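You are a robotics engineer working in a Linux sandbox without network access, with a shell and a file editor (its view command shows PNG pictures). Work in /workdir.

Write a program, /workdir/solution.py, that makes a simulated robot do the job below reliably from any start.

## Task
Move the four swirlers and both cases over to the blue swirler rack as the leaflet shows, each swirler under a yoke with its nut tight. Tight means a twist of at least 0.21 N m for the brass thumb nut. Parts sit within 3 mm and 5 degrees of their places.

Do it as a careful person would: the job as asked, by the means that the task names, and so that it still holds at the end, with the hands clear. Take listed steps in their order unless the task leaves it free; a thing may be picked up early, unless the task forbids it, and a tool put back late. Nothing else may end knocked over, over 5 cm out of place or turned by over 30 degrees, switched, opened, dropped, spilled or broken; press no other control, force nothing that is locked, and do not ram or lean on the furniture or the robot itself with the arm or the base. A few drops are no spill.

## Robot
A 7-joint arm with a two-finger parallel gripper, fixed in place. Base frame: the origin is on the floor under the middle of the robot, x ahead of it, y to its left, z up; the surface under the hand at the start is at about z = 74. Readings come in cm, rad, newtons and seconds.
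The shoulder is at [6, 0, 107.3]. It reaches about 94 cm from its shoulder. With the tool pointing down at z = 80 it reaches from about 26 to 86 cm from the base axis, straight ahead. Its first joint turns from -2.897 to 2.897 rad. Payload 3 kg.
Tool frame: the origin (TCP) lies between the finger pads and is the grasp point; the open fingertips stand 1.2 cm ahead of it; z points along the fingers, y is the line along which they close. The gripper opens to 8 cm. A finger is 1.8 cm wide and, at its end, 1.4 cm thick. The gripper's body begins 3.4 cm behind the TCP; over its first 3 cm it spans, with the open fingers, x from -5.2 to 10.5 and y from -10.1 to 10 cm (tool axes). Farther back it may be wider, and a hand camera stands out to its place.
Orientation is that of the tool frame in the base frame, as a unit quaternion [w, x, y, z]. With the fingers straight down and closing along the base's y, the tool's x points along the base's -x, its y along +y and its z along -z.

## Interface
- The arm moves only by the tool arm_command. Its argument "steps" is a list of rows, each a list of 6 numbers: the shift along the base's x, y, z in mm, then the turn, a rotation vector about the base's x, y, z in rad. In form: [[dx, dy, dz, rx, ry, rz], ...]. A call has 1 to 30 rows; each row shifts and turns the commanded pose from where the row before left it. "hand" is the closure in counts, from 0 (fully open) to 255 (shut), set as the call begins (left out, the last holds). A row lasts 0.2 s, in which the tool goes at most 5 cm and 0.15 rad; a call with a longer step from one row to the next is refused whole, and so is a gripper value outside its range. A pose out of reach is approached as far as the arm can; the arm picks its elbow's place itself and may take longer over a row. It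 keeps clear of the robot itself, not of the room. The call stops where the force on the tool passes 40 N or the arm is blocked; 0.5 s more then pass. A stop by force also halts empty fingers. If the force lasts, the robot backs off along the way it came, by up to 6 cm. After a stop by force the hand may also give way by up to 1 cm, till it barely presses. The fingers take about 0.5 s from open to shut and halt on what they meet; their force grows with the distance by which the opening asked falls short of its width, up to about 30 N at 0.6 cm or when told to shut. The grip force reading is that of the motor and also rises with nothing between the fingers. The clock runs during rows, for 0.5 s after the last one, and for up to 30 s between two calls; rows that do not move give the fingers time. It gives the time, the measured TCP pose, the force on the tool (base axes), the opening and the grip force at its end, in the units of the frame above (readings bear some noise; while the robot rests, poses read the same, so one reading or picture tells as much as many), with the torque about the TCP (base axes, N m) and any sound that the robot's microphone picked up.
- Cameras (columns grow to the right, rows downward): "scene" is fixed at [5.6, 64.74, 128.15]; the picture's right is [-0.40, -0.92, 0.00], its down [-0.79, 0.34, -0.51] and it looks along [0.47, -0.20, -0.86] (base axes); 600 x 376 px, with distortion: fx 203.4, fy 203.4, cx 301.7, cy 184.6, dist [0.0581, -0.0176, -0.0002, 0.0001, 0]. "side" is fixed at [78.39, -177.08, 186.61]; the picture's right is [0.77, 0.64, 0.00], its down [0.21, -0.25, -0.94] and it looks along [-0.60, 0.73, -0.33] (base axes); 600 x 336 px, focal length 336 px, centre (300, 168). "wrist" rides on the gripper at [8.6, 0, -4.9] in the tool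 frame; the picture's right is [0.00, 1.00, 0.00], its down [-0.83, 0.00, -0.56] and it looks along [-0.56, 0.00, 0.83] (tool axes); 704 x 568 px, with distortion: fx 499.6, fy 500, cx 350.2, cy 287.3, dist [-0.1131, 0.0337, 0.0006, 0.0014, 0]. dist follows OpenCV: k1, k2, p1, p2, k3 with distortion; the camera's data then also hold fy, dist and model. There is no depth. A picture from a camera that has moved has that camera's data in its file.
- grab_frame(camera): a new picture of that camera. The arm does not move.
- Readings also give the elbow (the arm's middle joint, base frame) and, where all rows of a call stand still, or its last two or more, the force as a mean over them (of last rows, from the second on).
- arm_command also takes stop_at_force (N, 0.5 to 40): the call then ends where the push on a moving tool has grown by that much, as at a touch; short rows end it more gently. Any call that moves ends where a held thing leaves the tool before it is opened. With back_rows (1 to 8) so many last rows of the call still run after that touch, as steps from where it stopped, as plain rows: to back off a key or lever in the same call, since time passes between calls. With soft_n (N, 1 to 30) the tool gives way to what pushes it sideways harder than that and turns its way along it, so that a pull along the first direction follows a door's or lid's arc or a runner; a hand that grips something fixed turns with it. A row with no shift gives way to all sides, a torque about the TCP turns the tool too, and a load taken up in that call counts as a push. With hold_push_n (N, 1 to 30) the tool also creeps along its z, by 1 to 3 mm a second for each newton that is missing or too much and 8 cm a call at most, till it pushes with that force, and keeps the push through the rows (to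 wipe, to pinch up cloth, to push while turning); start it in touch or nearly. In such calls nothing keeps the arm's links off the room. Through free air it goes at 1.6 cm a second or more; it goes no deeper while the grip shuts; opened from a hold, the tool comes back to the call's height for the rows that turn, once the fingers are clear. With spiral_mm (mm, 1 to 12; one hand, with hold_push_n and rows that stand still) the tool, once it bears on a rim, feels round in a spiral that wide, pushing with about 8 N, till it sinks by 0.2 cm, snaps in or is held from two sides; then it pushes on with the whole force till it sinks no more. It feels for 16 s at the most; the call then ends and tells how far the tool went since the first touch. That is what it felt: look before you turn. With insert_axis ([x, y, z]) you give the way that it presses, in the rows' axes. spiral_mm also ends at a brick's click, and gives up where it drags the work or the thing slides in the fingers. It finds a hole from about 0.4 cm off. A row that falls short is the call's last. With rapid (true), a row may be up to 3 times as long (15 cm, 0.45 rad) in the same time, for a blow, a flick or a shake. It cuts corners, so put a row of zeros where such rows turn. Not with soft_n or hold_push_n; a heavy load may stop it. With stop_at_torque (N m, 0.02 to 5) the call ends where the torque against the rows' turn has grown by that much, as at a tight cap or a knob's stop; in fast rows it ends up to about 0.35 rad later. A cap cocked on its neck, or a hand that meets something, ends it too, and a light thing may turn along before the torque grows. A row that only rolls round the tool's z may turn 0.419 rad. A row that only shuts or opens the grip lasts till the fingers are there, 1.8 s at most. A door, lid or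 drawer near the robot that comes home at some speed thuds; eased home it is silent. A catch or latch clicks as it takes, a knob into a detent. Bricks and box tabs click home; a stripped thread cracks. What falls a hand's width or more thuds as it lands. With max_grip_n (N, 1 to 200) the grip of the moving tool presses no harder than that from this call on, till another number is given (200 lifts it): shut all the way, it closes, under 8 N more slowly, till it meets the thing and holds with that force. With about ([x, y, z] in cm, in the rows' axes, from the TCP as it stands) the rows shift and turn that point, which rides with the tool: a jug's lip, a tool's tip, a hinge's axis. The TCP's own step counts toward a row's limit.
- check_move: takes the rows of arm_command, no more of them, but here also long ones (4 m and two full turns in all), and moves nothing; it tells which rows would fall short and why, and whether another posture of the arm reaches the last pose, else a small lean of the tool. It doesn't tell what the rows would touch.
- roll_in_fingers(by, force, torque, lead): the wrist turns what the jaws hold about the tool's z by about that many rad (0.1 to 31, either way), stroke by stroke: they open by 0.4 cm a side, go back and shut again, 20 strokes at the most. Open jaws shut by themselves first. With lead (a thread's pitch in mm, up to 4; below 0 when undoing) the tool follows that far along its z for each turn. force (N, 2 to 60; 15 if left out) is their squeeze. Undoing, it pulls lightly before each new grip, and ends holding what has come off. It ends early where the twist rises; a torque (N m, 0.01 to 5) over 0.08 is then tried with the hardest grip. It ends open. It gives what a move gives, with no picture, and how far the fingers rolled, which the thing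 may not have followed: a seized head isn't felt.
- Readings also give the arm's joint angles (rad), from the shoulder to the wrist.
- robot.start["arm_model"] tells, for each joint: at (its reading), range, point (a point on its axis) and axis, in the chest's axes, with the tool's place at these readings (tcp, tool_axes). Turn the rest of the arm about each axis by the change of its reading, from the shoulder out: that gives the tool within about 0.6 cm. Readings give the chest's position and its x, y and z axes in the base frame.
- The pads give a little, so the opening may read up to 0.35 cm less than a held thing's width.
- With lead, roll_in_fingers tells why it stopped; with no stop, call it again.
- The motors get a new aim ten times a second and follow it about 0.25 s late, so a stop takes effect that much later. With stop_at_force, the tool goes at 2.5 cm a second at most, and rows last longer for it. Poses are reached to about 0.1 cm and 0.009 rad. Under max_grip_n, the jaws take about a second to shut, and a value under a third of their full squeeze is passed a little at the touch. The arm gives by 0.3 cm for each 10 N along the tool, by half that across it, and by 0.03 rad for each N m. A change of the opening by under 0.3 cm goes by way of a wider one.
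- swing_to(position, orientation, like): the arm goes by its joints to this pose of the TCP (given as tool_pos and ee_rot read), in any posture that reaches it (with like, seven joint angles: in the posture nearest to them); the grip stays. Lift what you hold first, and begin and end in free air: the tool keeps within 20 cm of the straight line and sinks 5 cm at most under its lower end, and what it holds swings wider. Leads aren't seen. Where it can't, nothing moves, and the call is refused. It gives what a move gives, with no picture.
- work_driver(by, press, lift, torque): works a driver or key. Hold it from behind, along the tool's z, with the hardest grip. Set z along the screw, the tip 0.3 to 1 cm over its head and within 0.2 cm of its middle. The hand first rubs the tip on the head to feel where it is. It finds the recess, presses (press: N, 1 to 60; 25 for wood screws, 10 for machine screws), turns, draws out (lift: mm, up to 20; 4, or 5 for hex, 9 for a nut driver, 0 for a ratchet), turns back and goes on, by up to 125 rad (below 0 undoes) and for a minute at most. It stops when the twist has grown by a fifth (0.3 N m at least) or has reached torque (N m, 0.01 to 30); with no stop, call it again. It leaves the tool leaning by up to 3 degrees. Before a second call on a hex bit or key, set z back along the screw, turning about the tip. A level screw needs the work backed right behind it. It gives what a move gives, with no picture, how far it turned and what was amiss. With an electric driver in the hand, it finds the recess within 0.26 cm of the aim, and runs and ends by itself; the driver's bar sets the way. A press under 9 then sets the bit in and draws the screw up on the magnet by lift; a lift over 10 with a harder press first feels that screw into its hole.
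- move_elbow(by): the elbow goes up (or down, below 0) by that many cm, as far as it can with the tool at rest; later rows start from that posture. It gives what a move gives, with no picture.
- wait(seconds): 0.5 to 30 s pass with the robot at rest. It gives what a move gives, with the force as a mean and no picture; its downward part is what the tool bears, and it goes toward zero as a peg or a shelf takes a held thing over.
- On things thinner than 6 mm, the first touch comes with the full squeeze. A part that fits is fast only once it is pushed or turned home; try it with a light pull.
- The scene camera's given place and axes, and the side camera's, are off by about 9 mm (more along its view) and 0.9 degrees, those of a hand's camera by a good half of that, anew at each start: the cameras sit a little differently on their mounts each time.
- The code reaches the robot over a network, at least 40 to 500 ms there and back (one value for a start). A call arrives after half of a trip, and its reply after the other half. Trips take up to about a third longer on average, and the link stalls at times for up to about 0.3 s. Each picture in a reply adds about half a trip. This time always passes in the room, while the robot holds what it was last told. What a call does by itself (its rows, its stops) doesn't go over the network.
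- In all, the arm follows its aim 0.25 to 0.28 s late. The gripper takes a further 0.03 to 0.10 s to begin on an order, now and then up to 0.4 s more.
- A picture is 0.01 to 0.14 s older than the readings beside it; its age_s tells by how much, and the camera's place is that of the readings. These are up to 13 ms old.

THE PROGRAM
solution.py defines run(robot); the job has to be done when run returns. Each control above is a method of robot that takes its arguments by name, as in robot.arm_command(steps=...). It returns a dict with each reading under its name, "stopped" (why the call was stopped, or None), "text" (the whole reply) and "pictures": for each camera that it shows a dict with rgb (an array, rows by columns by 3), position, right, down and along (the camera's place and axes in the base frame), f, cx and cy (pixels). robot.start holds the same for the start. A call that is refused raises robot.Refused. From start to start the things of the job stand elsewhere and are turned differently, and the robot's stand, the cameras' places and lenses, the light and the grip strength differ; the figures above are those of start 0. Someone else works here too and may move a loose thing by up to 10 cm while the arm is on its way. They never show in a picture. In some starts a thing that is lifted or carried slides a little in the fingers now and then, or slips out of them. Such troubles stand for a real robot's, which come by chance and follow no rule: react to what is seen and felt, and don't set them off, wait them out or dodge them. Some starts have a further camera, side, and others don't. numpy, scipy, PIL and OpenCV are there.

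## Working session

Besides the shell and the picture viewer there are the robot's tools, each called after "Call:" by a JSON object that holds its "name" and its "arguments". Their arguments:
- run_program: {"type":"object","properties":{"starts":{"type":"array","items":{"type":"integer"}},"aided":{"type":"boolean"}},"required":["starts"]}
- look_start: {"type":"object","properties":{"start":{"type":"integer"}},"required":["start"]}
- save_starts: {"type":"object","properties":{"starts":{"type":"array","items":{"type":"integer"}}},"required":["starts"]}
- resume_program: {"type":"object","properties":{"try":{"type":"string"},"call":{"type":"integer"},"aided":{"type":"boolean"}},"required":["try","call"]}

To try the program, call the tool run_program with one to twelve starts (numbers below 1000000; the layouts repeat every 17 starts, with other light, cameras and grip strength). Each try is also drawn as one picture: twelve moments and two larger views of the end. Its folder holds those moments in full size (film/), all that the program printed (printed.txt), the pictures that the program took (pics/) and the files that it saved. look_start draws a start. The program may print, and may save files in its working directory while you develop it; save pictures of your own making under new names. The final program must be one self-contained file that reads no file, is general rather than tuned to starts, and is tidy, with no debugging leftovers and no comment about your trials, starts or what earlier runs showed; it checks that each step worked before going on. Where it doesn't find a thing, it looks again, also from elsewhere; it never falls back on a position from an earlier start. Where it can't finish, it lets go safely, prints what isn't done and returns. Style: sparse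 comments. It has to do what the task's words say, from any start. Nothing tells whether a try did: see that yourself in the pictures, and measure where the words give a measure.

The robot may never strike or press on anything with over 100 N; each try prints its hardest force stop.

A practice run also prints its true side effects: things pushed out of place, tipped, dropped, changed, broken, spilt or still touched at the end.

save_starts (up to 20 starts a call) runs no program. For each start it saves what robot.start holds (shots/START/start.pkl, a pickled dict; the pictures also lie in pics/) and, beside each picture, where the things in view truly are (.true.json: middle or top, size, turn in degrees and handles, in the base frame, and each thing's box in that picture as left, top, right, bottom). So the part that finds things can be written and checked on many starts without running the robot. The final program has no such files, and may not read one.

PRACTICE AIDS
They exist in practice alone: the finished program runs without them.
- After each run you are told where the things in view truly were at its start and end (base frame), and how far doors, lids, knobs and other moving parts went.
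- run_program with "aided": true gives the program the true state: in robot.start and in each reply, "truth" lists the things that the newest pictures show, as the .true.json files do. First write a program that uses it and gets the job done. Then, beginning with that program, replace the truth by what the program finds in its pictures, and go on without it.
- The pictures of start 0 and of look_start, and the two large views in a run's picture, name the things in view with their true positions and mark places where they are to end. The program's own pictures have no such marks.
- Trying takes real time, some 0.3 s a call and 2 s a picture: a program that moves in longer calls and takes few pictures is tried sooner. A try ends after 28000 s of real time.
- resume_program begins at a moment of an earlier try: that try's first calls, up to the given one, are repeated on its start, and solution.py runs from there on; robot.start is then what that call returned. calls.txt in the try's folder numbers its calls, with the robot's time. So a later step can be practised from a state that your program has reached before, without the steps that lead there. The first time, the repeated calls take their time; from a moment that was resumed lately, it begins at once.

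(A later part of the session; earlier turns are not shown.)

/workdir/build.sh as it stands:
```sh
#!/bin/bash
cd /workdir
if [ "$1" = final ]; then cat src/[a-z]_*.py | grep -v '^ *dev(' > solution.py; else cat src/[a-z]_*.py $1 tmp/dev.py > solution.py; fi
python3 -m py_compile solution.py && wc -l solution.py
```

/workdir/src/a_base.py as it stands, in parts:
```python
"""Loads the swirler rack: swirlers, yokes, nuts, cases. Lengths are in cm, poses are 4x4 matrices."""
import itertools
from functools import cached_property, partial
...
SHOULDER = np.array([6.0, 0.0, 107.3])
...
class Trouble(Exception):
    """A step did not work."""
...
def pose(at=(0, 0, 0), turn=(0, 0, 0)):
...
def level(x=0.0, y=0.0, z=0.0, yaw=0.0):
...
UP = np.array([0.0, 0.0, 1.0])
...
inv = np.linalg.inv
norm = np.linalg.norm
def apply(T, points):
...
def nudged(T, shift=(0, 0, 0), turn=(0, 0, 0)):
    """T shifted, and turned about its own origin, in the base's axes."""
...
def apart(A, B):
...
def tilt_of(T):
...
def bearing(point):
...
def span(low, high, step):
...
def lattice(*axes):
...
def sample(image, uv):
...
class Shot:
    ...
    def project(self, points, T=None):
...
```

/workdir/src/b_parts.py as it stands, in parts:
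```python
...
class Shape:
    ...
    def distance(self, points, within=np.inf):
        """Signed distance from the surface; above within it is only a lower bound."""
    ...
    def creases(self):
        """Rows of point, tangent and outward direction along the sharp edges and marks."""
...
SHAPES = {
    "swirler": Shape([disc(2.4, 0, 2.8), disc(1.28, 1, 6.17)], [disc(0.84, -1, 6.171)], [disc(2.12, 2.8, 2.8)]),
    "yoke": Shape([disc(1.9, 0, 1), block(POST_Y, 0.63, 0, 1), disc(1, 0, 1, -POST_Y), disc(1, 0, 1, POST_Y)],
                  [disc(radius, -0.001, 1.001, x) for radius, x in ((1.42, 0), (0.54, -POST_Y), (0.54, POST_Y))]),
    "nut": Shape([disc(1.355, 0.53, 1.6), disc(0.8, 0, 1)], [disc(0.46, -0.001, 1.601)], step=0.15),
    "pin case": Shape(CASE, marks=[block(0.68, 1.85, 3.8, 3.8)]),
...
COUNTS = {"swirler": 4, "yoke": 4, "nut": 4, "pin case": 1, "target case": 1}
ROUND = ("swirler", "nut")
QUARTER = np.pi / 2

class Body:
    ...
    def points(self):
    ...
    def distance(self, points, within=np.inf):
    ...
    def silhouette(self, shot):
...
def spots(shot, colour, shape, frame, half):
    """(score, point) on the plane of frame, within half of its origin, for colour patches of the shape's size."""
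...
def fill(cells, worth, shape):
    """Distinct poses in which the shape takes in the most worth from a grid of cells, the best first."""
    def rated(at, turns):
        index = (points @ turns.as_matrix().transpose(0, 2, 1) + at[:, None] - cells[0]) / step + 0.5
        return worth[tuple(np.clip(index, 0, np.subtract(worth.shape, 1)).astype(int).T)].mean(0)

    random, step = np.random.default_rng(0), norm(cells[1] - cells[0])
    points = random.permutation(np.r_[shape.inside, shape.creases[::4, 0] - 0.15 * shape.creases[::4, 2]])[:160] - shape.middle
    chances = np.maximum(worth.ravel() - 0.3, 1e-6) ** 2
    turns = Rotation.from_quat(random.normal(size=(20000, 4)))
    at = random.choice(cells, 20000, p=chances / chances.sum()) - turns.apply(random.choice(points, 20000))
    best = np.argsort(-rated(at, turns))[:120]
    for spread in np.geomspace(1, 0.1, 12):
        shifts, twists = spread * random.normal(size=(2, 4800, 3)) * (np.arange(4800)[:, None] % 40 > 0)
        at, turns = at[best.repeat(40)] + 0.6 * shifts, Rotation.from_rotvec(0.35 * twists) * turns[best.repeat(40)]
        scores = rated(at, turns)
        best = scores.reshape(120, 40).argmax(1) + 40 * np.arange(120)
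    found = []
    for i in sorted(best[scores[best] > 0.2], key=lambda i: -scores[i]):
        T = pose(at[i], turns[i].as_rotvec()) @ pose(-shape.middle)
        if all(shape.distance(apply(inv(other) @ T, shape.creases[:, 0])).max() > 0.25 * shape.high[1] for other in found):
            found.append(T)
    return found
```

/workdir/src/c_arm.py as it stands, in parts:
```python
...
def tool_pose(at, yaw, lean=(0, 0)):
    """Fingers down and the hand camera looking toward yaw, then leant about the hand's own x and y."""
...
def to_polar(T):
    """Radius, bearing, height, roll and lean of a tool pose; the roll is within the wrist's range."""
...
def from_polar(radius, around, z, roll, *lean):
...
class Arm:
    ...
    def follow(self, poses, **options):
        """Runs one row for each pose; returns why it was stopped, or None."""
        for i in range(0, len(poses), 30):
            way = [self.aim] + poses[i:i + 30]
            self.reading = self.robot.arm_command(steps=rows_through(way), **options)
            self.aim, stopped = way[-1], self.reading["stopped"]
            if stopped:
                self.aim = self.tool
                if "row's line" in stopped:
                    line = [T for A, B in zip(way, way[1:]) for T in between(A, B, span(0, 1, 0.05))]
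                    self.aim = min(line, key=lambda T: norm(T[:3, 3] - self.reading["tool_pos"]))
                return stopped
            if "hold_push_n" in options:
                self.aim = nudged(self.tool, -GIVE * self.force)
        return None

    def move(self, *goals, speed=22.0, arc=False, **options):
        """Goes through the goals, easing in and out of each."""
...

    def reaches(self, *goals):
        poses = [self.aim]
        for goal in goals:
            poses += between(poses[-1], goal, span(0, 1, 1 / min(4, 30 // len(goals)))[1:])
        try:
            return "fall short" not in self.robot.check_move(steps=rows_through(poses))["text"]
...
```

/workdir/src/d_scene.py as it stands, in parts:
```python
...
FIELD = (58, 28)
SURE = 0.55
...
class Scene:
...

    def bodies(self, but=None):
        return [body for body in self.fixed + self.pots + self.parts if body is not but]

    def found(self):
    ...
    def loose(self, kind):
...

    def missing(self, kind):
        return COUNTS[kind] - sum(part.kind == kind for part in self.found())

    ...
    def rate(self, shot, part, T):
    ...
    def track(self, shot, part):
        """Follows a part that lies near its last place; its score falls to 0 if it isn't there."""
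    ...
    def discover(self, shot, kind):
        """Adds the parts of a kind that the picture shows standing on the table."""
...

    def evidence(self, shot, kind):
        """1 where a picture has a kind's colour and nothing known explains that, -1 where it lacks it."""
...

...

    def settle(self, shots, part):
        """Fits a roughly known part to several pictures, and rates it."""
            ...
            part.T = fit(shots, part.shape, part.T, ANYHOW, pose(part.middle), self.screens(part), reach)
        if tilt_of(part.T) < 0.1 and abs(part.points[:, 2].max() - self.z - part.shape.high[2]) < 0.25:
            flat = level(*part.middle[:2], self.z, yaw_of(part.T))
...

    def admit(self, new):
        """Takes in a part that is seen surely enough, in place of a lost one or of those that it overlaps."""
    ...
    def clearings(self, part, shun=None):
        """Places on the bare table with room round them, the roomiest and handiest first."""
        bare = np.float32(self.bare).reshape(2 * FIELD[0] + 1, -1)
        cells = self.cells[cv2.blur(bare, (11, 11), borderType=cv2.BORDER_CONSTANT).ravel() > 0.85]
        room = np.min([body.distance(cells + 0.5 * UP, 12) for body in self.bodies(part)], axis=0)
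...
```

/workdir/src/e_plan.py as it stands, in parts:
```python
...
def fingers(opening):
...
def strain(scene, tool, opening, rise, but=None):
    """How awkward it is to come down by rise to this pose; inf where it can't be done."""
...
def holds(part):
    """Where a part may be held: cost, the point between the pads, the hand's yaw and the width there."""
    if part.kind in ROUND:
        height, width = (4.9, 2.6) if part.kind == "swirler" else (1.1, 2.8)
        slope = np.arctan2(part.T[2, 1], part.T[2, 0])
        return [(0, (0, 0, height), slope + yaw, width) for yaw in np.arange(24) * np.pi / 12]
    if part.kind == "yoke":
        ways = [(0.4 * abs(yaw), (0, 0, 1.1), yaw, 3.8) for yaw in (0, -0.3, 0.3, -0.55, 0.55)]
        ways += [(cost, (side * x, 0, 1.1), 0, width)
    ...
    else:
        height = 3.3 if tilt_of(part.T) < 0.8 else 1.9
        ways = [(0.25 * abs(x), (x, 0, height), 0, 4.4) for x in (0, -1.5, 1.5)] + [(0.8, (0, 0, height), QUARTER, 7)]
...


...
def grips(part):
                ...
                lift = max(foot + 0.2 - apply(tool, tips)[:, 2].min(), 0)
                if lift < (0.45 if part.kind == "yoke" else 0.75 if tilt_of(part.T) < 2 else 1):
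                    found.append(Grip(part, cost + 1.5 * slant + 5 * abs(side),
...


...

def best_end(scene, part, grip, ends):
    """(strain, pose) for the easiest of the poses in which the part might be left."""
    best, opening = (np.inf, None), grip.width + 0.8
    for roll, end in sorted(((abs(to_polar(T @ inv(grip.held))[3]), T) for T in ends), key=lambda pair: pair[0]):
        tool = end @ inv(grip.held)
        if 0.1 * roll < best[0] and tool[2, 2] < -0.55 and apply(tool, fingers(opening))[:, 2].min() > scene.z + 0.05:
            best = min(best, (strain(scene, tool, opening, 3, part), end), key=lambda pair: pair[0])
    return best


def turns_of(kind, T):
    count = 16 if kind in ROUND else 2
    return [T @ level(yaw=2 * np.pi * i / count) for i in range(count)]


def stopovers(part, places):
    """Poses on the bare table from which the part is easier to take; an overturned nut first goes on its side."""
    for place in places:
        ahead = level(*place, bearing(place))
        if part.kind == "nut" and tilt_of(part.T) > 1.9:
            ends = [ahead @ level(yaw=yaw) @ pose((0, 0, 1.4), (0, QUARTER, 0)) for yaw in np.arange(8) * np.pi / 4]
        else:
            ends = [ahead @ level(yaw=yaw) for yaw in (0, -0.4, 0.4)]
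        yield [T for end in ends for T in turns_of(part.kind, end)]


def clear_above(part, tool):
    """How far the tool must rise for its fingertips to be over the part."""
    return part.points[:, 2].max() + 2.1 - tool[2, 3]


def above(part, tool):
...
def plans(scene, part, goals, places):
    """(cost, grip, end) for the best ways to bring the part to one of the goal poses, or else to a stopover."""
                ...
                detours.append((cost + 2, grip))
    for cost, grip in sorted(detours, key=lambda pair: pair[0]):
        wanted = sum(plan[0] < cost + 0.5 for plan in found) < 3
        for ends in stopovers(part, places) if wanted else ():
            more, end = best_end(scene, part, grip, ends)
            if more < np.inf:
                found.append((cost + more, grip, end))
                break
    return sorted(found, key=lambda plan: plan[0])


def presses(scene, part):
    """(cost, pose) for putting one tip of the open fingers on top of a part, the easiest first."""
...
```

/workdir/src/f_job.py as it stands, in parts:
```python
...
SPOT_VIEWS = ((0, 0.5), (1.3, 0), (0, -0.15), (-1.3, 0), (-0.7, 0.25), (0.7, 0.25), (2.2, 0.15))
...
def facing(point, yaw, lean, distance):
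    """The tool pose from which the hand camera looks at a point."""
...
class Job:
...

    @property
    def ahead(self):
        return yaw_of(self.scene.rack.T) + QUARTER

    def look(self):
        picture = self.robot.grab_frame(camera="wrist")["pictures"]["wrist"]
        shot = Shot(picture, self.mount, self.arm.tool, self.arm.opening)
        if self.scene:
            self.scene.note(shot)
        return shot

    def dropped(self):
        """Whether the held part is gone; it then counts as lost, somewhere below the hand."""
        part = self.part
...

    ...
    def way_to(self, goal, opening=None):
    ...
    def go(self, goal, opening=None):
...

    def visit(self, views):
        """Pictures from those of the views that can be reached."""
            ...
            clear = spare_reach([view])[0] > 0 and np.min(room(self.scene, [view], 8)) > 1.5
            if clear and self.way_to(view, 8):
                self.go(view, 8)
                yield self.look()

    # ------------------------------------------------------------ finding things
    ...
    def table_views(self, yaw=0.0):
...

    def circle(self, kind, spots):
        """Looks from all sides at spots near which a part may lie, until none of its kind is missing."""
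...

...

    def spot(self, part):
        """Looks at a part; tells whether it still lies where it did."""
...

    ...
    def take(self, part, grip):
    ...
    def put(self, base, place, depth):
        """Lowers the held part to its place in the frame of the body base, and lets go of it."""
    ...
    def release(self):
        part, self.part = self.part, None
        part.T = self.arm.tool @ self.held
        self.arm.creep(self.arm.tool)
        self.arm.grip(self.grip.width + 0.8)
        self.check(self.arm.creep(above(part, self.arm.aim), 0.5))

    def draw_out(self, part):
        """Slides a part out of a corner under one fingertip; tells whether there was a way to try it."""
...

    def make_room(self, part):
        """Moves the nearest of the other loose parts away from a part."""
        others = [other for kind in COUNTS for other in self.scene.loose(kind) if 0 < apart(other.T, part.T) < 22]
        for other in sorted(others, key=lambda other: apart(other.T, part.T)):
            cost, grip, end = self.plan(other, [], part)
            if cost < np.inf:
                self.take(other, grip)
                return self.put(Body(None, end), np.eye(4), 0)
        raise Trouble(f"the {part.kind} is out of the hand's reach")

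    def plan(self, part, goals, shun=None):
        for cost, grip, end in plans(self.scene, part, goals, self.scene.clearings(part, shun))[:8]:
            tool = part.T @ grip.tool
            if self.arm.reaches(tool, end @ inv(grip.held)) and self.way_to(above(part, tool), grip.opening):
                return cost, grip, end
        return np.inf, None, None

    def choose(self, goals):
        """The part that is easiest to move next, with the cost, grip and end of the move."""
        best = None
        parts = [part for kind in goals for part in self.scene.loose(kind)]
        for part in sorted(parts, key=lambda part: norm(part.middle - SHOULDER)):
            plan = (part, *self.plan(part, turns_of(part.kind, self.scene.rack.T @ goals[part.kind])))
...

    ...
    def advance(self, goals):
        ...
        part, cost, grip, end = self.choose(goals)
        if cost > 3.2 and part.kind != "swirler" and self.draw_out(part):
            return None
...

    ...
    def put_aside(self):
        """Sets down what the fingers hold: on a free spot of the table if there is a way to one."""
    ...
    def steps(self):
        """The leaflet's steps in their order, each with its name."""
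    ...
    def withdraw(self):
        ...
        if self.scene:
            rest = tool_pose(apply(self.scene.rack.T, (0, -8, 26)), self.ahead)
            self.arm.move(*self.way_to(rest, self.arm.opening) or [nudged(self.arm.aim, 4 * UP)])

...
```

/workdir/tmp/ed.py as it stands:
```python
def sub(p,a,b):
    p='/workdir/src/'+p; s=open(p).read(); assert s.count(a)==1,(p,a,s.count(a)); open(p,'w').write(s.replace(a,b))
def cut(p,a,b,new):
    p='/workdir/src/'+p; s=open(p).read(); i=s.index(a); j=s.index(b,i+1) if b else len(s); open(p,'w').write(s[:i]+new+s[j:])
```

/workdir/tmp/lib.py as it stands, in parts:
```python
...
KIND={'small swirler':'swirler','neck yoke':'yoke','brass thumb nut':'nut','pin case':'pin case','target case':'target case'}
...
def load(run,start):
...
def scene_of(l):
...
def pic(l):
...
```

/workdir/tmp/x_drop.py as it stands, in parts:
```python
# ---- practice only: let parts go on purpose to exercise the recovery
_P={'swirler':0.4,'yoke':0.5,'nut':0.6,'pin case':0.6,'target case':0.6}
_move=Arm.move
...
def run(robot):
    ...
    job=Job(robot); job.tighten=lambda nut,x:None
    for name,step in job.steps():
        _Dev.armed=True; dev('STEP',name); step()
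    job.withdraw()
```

```bash
cd /workdir; cat > tmp/e1.py <<'E'
exec(open('/workdir/tmp/ed.py').read())
cut('d_scene.py','    def evidence(self','    def settle','''    def review(self, shots):
        """Follows the loose parts that the pictures should show; those that they don't show count as lost."""
        for part in self.found():
            ratings = [self.rate(shot, part, part.T) for shot in shots]
            if not part.placed and max([score for score, seen in ratings if seen > 0.7], default=1) < SURE:
                self.track(shots[np.argmax(ratings, axis=0)[1]], part)

    def evidence(self, shot, kind):
        """1 where a picture has a kind's colour and nothing known explains that, -1 where it clearly lacks it."""
        def covered(bodies):
            mask = np.max([body.silhouette(shot) for body in [self.leaflet, *self.pots, *bodies]], axis=0)
            return cv2.dilate(mask, np.ones((5, 5), np.uint8))

        alike = [part for part in self.found() if part.kind == kind or {part.kind, kind} <= GREY]
        colour = cv2.morphologyEx(shot.tints[kind], cv2.MORPH_CLOSE, np.ones((9, 9), np.uint8))
        return np.float32(shot.free * np.where(colour, 1 - 0.75 * covered(alike), covered(self.found()) - 1.0))

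    def locate(self, shots, kind, near):
        """Adds a part that has fallen near a point, however it lies, from pictures taken all round it."""
        shape, axes = SHAPES[kind], (span(-15, 15, 0.3), span(-15, 15, 0.3), span(-0.6, 12, 0.3))
        cells = lattice(*axes) + [*near[:2], self.z]
        taken = np.min([body.distance(cells, 0) for body in self.fixed + self.pots + self.found()]
                       + [cells[:, 2] - self.z], axis=0) < -0.1
        table = cv2.morphologyEx(self.plan, cv2.MORPH_CLOSE, np.ones((25, 25), np.uint8))
        on_table = sample(table, (apply(inv(self.frame), cells)[:, :2] + FIELD)[:, ::-1])
        worth = np.mean([sample(self.evidence(shot, kind), shot.project(cells)) for shot in shots], axis=0)
        worth = (np.minimum(worth, on_table) - 3 * taken).reshape([len(axis) for axis in axes])
        best = Body(shape, pose(near), kind)
        for T in itertools.islice(fill(cells, worth, shape), 25):
            best = max(best, self.settle(shots, Body(shape, T, kind)), key=lambda part: part.score)
            if best.score > 0.8:
                break
        dev("locate", len(shots), best.score, part=best)
        self.admit(best)

''')
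sub('d_scene.py','''    def bodies(self''','''    @property
    def plan(self):
        return np.float32(self.bare).reshape(2 * FIELD[0] + 1, -1)

    def bodies(self''')
sub('d_scene.py','''        bare = np.float32(self.bare).reshape(2 * FIELD[0] + 1, -1)
        cells = self.cells[cv2.blur(bare,''','''        cells = self.cells[cv2.blur(self.plan,''')
sub('b_parts.py','''ROUND = ("swirler", "nut")
''','''ROUND, GREY = {"swirler", "nut"}, {"swirler", "yoke", "target case"}
''')
sub('b_parts.py','''            found.append(T)
    return found
''','''            found.append(T)
            yield T
''')
cut('e_plan.py','def best_end','def clear_above','''def best_end(scene, part, grip, ends):
    """(strain, pose) for the easiest of the poses in which the part might be left."""
    best, opening = (np.inf, None), grip.width + 0.8
    tools = np.reshape(ends, (-1, 4, 4)) @ inv(grip.held)
    lowest = (tools[:, 2, :3] @ fingers(opening).T).min(1) + tools[:, 2, 3]
    tools = tools[(tools[:, 2, 2] < -0.55) & (lowest > scene.z + 0.05)]
    for roll, tool in sorted(((abs(to_polar(tool)[3]), tool) for tool in tools), key=lambda pair: pair[0]):
        if 0.1 * roll < best[0]:
            best = min(best, (strain(scene, tool, opening, 3, part), tool @ grip.held), key=lambda pair: pair[0])
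    return best


def turns_of(kind, T):
    count = 16 if kind in ROUND else 2
    return [T @ level(yaw=2 * np.pi * i / count) for i in range(count)]


def stopovers(part, places):
    """Groups of poses on the bare table to leave a part in: upright or, if it is round and has toppled, on its side."""
    stances = [[level(yaw=yaw) for yaw in (0, -0.4, 0.4)]]
    if part.kind in ROUND and tilt_of(part.T) > 0.6:
        lying = pose((0, 0, part.shape.high[0] + 0.15), (0, QUARTER, 0)) @ pose(-part.shape.middle)
        stances.append([level(yaw=yaw) @ lying for yaw in np.arange(8) * np.pi / 4])
    return [level(*place, bearing(place)) @ np.concatenate([turns_of(part.kind, T) for T in poses])
            for poses in stances for place in places]


''')
sub('e_plan.py','''        height, width = (4.9, 2.6) if part.kind == "swirler" else (1.1, 2.8)
        slope = np.arctan2(part.T[2, 1], part.T[2, 0])
        return [(0, (0, 0, height), slope + yaw, width) for yaw in np.arange(24) * np.pi / 12]
''','''        height, width = (4.9, 2.6) if part.kind == "swirler" else (1.5 if 0.6 < tilt_of(part.T) < 2 else 1.1, 2.8)
        return [(0, (0, 0, height), yaw, width) for yaw in np.arange(24) * np.pi / 12]
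''')
sub('e_plan.py','tilt_of(part.T) < 2 else 1):','tilt_of(part.T) < 2 else 1.1):')
sub('e_plan.py','''    for cost, grip in sorted(detours, key=lambda pair: pair[0]):
        wanted = sum(plan[0] < cost + 0.5 for plan in found) < 3
        for ends in stopovers(part, places) if wanted else ():
            more, end = best_end(scene, part, grip, ends)
            if more < np.inf:
                found.append((cost + more, grip, end))
                break
''','''    groups = stopovers(part, places)
    for cost, grip in sorted(detours, key=lambda pair: pair[0]):
        for ends in groups:
            least = cost + 1.2 * tilt_of(ends[0])
            if sum(plan[0] < least + 0.5 for plan in found) >= 4:
                break
            more, end = best_end(scene, part, grip, ends)
            if more < np.inf:
                found.append((least + more, grip, end))
                break
''')
sub('d_scene.py','''        if tilt_of(part.T) < 0.1 and abs(''','''        if part.kind in ROUND:
            part.T = part.T @ level(yaw=np.arctan2(part.T[2, 1], part.T[2, 0]))
        if tilt_of(part.T) < 0.1 and abs(''')
sub('c_arm.py','''            self.aim, stopped = way[-1], self.reading["stopped"]
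''','''            self.aim, stopped = way[-1], self.reading["stopped"]
            if not stopped and "out of reach" in self.reading["text"]:
                stopped = "the arm is at the end of its reach"
''')
sub('c_arm.py','''    def reaches(self''','''    @property
    def cramped(self):
        joints = self.reading["joint angles"]
        return abs(joints[2]) > 1.1 or abs(joints[4]) > 1.8

    def straighten(self):
        """Takes the usual posture, with the elbow up, while the tool stays where it is."""
        radius, around, _, roll, *_ = to_polar(self.aim)
        self.reading = self.robot.swing_to(position=self.reading["tool_pos"], orientation=self.reading["ee_rot"],
                                           like=[around, 0.035 * (radius - 52), 0, 2.2, 0, 1.0, -roll])
        self.aim = self.tool

    def reaches(self''')
sub('f_job.py','''    def visit(self, views):''','''    def rest(self):
        """Takes the empty hand up in front of the rack."""
        front = apply(self.scene.rack.T, (0, -8, 0))
        way = self.way_to(from_polar(45, bearing(front), self.scene.z + 34, 0, 0, 0), self.arm.opening)
        if way is None or self.arm.move(*way):
            self.arm.move(nudged(self.arm.aim, 4 * UP), stop_at_force=8)

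    def relax(self):
        """Gives the arm its usual posture again."""
        self.rest()
        if self.arm.tool[2, 3] > self.scene.z + 20:
            dev("relax", self.arm.reading["joint angles"])
            self.arm.straighten()
            dev("relaxed", self.arm.reading["joint angles"])

    def visit(self, views):''')
sub('f_job.py','''            if clear and self.way_to(view, 8):
                self.go(view, 8)
                yield self.look()
''','''            if clear and self.arm.cramped:
                self.relax()
            way = clear and self.way_to(view, 8)
            if way and self.arm.reaches(*way) and not self.arm.move(*way, hand=0):
                yield self.look()
''')
cut('f_job.py','    def circle(self','    def spot(self','''    def circle(self, spot):
        """Looks from all sides at a spot near which missing parts may lie."""
        shots = []
        for shot in self.visit(facing(spot, bearing(spot) + yaw, lean, 27) for yaw, lean in SPOT_VIEWS):
            shots.append(shot)
            if len(shots) == 3:
                self.scene.review(shots)
            if len(shots) >= 3:
                for kind in filter(self.scene.missing, COUNTS):
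                    self.scene.locate(shots, kind, spot)
                if not any(map(self.scene.missing, COUNTS)):
                    return

    def seek(self, kind):
        """Looks for missing parts of a kind: where they last were, then all over the table."""
        def leads():
            yield from [part.middle for part in scene.parts if part.kind == kind and not part.score]
            for yaw in (0.5, -0.5):
                patches = []
                for shot in self.visit(view for view in self.table_views(yaw) if scene.missing(kind)):
                    scene.discover(shot, kind)
                    dev("seek", kind, scene.missing(kind))
                    patches += spots(shot, np.float32(scene.evidence(shot, kind) > 0.5), SHAPES[kind], scene.frame, FIELD)
                yield from [spot for _, spot in sorted(patches, key=lambda patch: -patch[0])[:2]]

        scene = self.scene
        for spot in leads():
            if scene.missing(kind):
                self.circle(spot)

''')
cut('f_job.py','    def make_room(self','    def choose(self','''    def make_room(self, part):
        """Moves the nearest of the other loose parts away from a part, if they are what is in the way."""
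        others = [other for kind in COUNTS for other in self.scene.loose(kind) if 0 < apart(other.T, part.T) < 22]
        cleared = copy.copy(self.scene)
        cleared.parts = [other for other in self.scene.parts if other not in others]
        if plans(cleared, part, [], cleared.clearings(part)) or presses(cleared, part):
            for other in sorted(others, key=lambda other: apart(other.T, part.T)):
                cost, grip, end = self.plan(other, [], part)
                if cost < np.inf:
                    self.take(other, grip)
                    return self.put(Body(None, end), np.eye(4), 0)
        raise Trouble(f"the {part.kind} is out of the hand's reach")

    def plan(self, part, goals, shun=None):
        for cost, grip, end in plans(self.scene, part, goals, self.scene.clearings(part, shun))[:8]:
            tool = part.T @ grip.tool
            if self.arm.reaches(tool, end @ inv(grip.held)) and self.way_to(above(part, tool), grip.opening):
                return cost, grip, end
        return np.inf, None, None

''')
sub('a_base.py','import itertools','import copy\nimport itertools')
sub('f_job.py','''        for part in sorted(parts, key=lambda part: norm(part.middle - SHOULDER)):''','''        fallen = [part for part in parts if not self.scene.stands(part)]
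        for part in sorted(fallen or parts, key=lambda part: norm(part.middle - SHOULDER)):''')
sub('d_scene.py','''    def missing(self''','''    def stands(self, part):
        """Whether a part stands upright on the table."""
        return tilt_of(part.T) < 0.1 and abs(part.points[:, 2].max() - self.z - part.shape.high[2]) < 0.3

    def missing(self''')
sub('d_scene.py','''        if tilt_of(part.T) < 0.1 and abs(part.points[:, 2].max() - self.z - part.shape.high[2]) < 0.25:''','''        if self.stands(part):''')
cut('f_job.py','''            rest = tool_pose(apply(self.scene.rack.T, (0, -8, 26))''','\n\ndef run','''            self.rest()
''')
E
python3 tmp/e1.py; cat > tmp/t9.py <<'E'
exec(open('/workdir/tmp/lib.py').read())
import time
from multiprocessing import Pool
OUT=[]
def dev(*a,part=None): OUT.append(part)
def one(a):
    run,st=a.split(':'); D=load(run,st); res=[]
    first=[l.split() for l in open(f'/workdir/runs/{run}_start{st}/dev.txt') if ' locate 3 ' in l]
    for p in list(dict.fromkeys(int(l[2][1:]) for l in first))[:14]:
        sc=scene_of(D['pics'][p]); S=[pic(D['pics'][q]) for q in (p-2,p-1,p)]
        lost=[q for q in sc.parts if not q.score]
        if not lost or norm(S[0].project(lost[0].middle)-S[0].centre)>150: continue
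        lost=lost[0]; t0=time.time(); sc.review(S); n=sum(not q.score for q in sc.parts); sc.locate(S,lost.kind,lost.middle); b=OUT[-1]
        tr=[t for t in D['pics'][p]['truth'] if KIND.get(t['name'])==lost.kind and 'centre' in t]; t=min(tr,key=lambda t:norm(t['centre']-b.middle))
        res.append(f"{p}:{lost.kind[:3]}{'*'*(n-1)} {b.score:.2f} e{norm(t['centre']-b.middle):.1f} t{np.degrees(tilt_of(b.T)):.0f}/{t.get('tilt')} {time.time()-t0:.0f}s")
    return a+' '+' | '.join(res)
for r in Pool(2).imap(one,sys.argv[1:]): print(r)
E
export OMP_NUM_THREADS=1 OPENBLAS_NUM_THREADS=1; python3 tmp/t9.py 017:{5,8,9,10,12,13,14,15}
```

```text
017:5 22:swi 0.82 e0.1 t7/7 2s | 33:swi 0.86 e0.1 t0/0 2s | 44:swi 0.74 e0.1 t14/15 5s | 65:yok 0.77 e0.2 t47/47 6s | 81:nut 0.86 e0.1 t180/180 2s | 92:nut* 0.90 e0.1 t0/0 2s | 99:nut 0.66 e0.1 t85/90 6s
017:8 17:swi* 0.73 e0.1 t90/90 4s | 38:swi* 0.20 e18.2 t90/90 4s | 78:swi* 0.21 e18.0 t90/90 4s | 109:swi* 0.23 e17.4 t167/90 4s | 143:swi* 0.17 e17.9 t90/90 4s
017:9 17:swi 0.87 e0.1 t0/0 1s | 28:swi 0.79 e0.1 t7/7 5s | 49:yok 0.83 e0.1 t11/169 1s | 60:yok 0.78 e0.1 t42/42 6s | 71:yok 0.85 e0.1 t22/158 2s | 82:yok 0.80 e0.0 t43/43 1s | 98:nut 0.89 e0.1 t178/180 2s | 109:nut 0.94 e0.0 t0/0 2s | 120:nut 0.88 e0.1 t178/180 1s
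017:10 17:swi 0.81 e0.1 t0/0 1s | 43:yok 0.84 e0.1 t21/21 1s | 54:yok 0.80 e0.1 t42/42 2s | 68:yok 0.77 e0.1 t47/47 6s
017:12 32:swi 0.83 e0.2 t17/17 2s | 48:yok 0.89 e0.1 t13/13 1s | 59:yok 0.86 e0.1 t14/13 2s | 70:yok 0.78 e0.1 t42/42 6s | 114:nut 0.92 e0.1 t40/40 2s | 131:nut 0.88 e0.1 t40/40 2s | 147:nut 0.89 e0.1 t179/180 2s | 153:nut 0.82 e0.1 t179/180 2s | 159:nut 0.90 e0.1 t178/180 2s | 177:nut 0.89 e0.1 t178/180 1s
017:13 17:swi 0.79 e0.1 t67/67 5s | 28:swi 0.78 e0.1 t65/65 5s | 39:swi 0.86 e0.1 t0/0 2s | 50:swi 0.86 e0.0 t21/21 2s | 61:yok 0.74 e0.1 t47/47 5s
017:14 20:swi 0.85 e0.1 t0/0 2s | 31:swi 0.82 e0.1 t13/13 2s | 42:swi 0.69 e0.2 t14/14 3s | 68:yok 0.81 e0.1 t22/22 2s | 84:nut 0.86 e0.1 t24/24 6s | 96:nut 0.82 e0.1 t51/50 2s
017:15 22:swi 0.80 e0.1 t7/7 2s | 48:yok 0.83 e0.0 t21/21 1s | 59:yok 0.88 e0.1 t17/17 1s | 64:yok 0.91 e0.1 t17/17 1s | 76:yok 0.88 e0.1 t19/19 1s | 92:nut 0.88 e0.1 t0/0 2s | 103:nut 0.95 e0.1 t0/0 3s | 115:nut 0.80 e0.1 t89/90 2s | 126:nut 0.89 e0.1 t179/180 2s | 136:nut 0.90 e0.1 t179/180 1s | 142:nut 0.91 e0.1 t180/180 1s | 148:nut 0.91 e0.1 t179/180 1s
```

```bash
cd /workdir; cat > tmp/e1.py <<'E'
exec(open('/workdir/tmp/ed.py').read())
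sub('d_scene.py','cv2.morphologyEx(self.plan, cv2.MORPH_CLOSE','cv2.morphologyEx(np.pad(self.plan, 13), cv2.MORPH_CLOSE')
sub('d_scene.py','[:, :2] + FIELD)','[:, :2] + FIELD + 13)')
cut('d_scene.py','    def review(self','    def evidence','''    def review(self, shots, near):
        """Follows the loose parts near a point; those that the pictures fail to show count as lost."""
        for part in [part for part in self.found() if not part.placed and norm(part.middle - near) < 16]:
            ratings = [self.rate(shot, part, part.T) for shot in shots]
            if max([score for score, seen in ratings if seen > 0.7], default=1) < SURE:
                self.track(shots[np.argmax(ratings, axis=0)[1]], part)

''')
sub('f_job.py','review(shots)','review(shots, spot)')
E
python3 tmp/e1.py; sed -i 's/sc.review(S)/sc.review(S,lost.middle)/' tmp/t9.py; export OMP_NUM_THREADS=1 OPENBLAS_NUM_THREADS=1; python3 tmp/t9.py 017:{5,8}; cat > tmp/t11.py <<'E'
exec(open('/workdir/tmp/lib.py').read())
import time
for a in sys.argv[1:]:
    run,st,p,kind=a.split(':'); D=load(run,st); p=int(p)
    sc=scene_of(D['pics'][p]); T=[e for e in D['events'] if e[1]==p and e[0]=='locate'][-1][3]
    if kind in ROUND: T=T@level(yaw=np.arctan2(T[2,1],T[2,0]))
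    part=Body(SHAPES[kind],T,kind,0.9); sc.admit(part); t0=time.time()
    P=plans(sc,part,[],sc.clearings(part)); print(a,f'{time.time()-t0:.1f}s')
    for c,g,e in P[:3]: print('  ',round(c,2),to_polar(part.T@g.tool),to_polar(e@inv(g.held)),apply(inv(sc.rack.T),e[:3,3]).round(),round(np.degrees(tilt_of(e))))
E
python3 tmp/t11.py 017:9:98:nut 017:15:115:nut 017:5:81:nut 017:12:84:yoke 017:8:18:swirler
```

```text
017:5 22:swi 0.82 e0.1 t7/7 2s | 33:swi 0.86 e0.1 t0/0 2s | 44:swi 0.74 e0.1 t14/15 5s | 65:yok 0.77 e0.2 t47/47 6s | 81:nut 0.86 e0.1 t180/180 1s | 92:nut 0.90 e0.1 t0/0 2s | 99:nut 0.66 e0.1 t85/90 6s
017:8 17:swi* 0.73 e0.1 t90/90 4s | 38:swi* 0.77 e0.1 t90/90 5s | 78:swi* 0.76 e0.1 t90/90 4s | 109:swi* 0.77 e0.1 t91/90 4s | 143:swi* 0.77 e0.1 t90/90 4s
017:9:98:nut 5.4s
017:15:115:nut 1.1s
   5.19 [51.438 -0.299 75.727 -1.373 -0.     0.1  ] [55.656  0.812 75.805 -0.    -0.     0.11 ] [-29.  -7.   2.] 90
   5.23 [51.438 -0.299 75.727  1.769  0.    -0.1  ] [54.19   0.812 75.805 -0.     0.    -0.11 ] [-31.  -5.   2.] 90
   5.52 [51.433 -0.299 75.729 -1.374 -0.    -0.   ] [55.626  0.812 75.807 -0.    -0.     0.01 ] [-29.  -7.   2.] 90
017:5:81:nut 4.5s
017:12:84:yoke 9.6s
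   2.44 [44.838  1.164 77.231 -0.585  0.072 -0.299] [54.892  1.55  75.416 -0.1   -0.     0.028] [-29. -11.   0.] 0
   2.44 [44.862  1.164 77.238 -0.581  0.071 -0.2  ] [54.922  1.55  75.414 -0.1   -0.     0.128] [-29. -11.   0.] 0
   2.52 [44.841  1.164 77.231 -0.336 -0.011 -0.3  ] [54.894  1.55  75.416  0.15   0.     0.036] [-29. -11.   0.] 0
017:8:18:swirler 5.1s
   3.43 [42.404  1.051 76.611  2.309  0.     0.8  ] [58.399  1.661 79.112 -0.    -0.    -0.772] [-31. -18.   0.] 0
   3.78 [42.393  1.05  76.61   2.28  -0.078  0.799] [58.399  1.661 79.112 -0.    -0.    -0.772] [-31. -18.   0.] 0
   3.78 [42.415  1.051 76.61   2.339  0.078  0.799] [58.399  1.661 79.112 -0.    -0.    -0.772] [-31. -18.   0.] 0
```

```bash
cd /workdir; cat > tmp/e1.py <<'E'
exec(open('/workdir/tmp/ed.py').read())
cut('e_plan.py','def stopovers','def clear_above','''def stopovers(part, places):
    """Groups of poses on the bare table to leave a part in; a toppled round part may be righted in stages."""
    stances = [[level(yaw=yaw) for yaw in (0, -0.4, 0.4)]]
    for tilt in (0.35, QUARTER, 1.83):
        if part.kind in ROUND and tilt_of(part.T) > max(tilt - 0.7, 0.6):
            T = pose(turn=(0, tilt, 0)) @ pose(-part.shape.middle)
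            T[2, 3] += 0.15 - apply(T, part.shape.creases[:, 0])[:, 2].min()
            stances.append([level(yaw=yaw) @ T for yaw in np.arange(8) * np.pi / 4])
    return [level(*place, bearing(place)) @ np.concatenate([turns_of(part.kind, T) for T in poses])
            for poses in stances for place in places]


''')
cut('e_plan.py','''    if part.kind in ROUND:
        height, width =''','''    if part.kind == "yoke":
        ways''','''    tilt = tilt_of(part.T)
    if part.kind in ROUND:
        rings = [(0, 1.3 if 0.6 < tilt < 2 else 1.1, 2.8)]
        if part.kind == "swirler":
            rings = [(0, 4.9, 2.6)] + [(1, 1.6, 4.8)] * bool(tilt > 0.6)
        return [(cost, (0, 0, height), yaw, width) for cost, height, width in rings for yaw in np.arange(24) * np.pi / 12]
''')
sub('e_plan.py','height = 3.3 if tilt_of(part.T) < 0.8','height = 3.3 if tilt < 0.8')
sub('f_job.py','''        if cost > 3.2 and part.kind != "swirler" and self.draw_out(part):''','''        if cost > (3.2 if self.scene.stands(part) else 12) and part.kind != "swirler" and self.draw_out(part):''')
sub('f_job.py','''        part, self.part = self.part, None
        part.T = self.arm.tool @ self.held
''','''        part, self.part = self.part, None
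        part.T = self.arm.tool @ self.held
        part.score = SURE if tilt_of(part.T) < 0.1 else 0.0
''')
E
python3 tmp/e1.py; export OMP_NUM_THREADS=1 OPENBLAS_NUM_THREADS=1; python3 tmp/t11.py 017:9:98:nut 017:15:115:nut 017:5:81:nut  017:8:18:swirler; ./build.sh tmp/x_drop.py
```

```text
017:9:98:nut 18.3s
   8.57 [41.596  1.048 75.762  0.97  -0.029 -0.5  ] [55.582  1.536 76.061  0.775  0.     0.812] [-24. -15.   2.] 105
   8.91 [41.542  1.05  75.734  0.18  -0.02  -0.5  ] [55.538  1.514 76.032 -0.774  0.     0.831] [-23. -14.   2.] 105
   8.99 [41.545  1.049 75.841  0.163  0.053 -0.5  ] [55.611  1.512 76.057 -0.773  0.     0.831] [-23. -14.   2.] 105
017:15:115:nut 1.4s
   5.22 [51.399 -0.296 75.725 -1.377 -0.     0.1  ] [55.456  0.812 75.805  0.    -0.     0.11 ] [-29.  -7.   2.] 90
   5.26 [51.399 -0.296 75.725  1.765  0.    -0.1  ] [54.39   0.812 75.805 -0.     0.    -0.11 ] [-31.  -5.   2.] 90
   5.59 [51.379 -0.296 75.788 -1.373  0.07   0.1  ] [55.457  0.812 75.869  0.    -0.     0.11 ] [-29.  -7.   2.] 90
017:5:81:nut 4.5s
017:8:18:swirler 2.1s
   3.43 [42.404  1.051 76.611  2.309  0.     0.8  ] [58.399  1.661 79.112 -0.    -0.    -0.772] [-31. -18.   0.] 0
   3.68 [42.47   1.049 76.678 -0.831 -0.    -0.4  ] [58.205  1.661 79.777 -0.     0.     0.822] [-32. -17.   1.] 20
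   3.68 [42.452  1.049 76.665 -0.831 -0.    -0.5  ] [58.184  1.661 79.798 -0.     0.     0.722] [-32. -17.   1.] 20
1718 solution.py
```

```bash
cd /workdir; sed -i 's/for tilt in (0.35, QUARTER, 1.83):/for tilt in (0.35, QUARTER, 1.83, np.pi):/' src/e_plan.py; export OMP_NUM_THREADS=1 OPENBLAS_NUM_THREADS=1; python3 tmp/t11.py 017:5:81:nut; python3 - <<'E'
p='/workdir/tmp/x_drop.py'; s=open(p).read()
s=s.replace("_Dev.armed=True; dev('STEP',name); step()","_Dev.armed=True; dev('STEP',name)\n        try: step()\n        except Trouble as e:\n            dev('FAILED',name,str(e)); print(name,e); job.put_aside()\n            bad=[p for p in job.scene.loose('nut') if not job.scene.stands(p)]\n            if 'nut' not in name or not bad: return\n            for p in bad: p.place=inv(job.scene.rack.T)@p.T").replace("job.steps():","job.steps()[:-1]:").replace("'nut':0.6","'nut':0.5").replace("'yoke':0.5","'yoke':0.35").replace("'swirler':0.4","'swirler':0.3").replace('0.6','0.8',2)
open(p,'w').write(s)
E
grep _P= tmp/x_drop.py; ./build.sh tmp/x_drop.py
```

```text
017:5:81:nut 4.5s
_P={'swirler':0.3,'yoke':0.35,'nut':0.5,'pin case':0.8,'target case':0.8}
1724 solution.py
```

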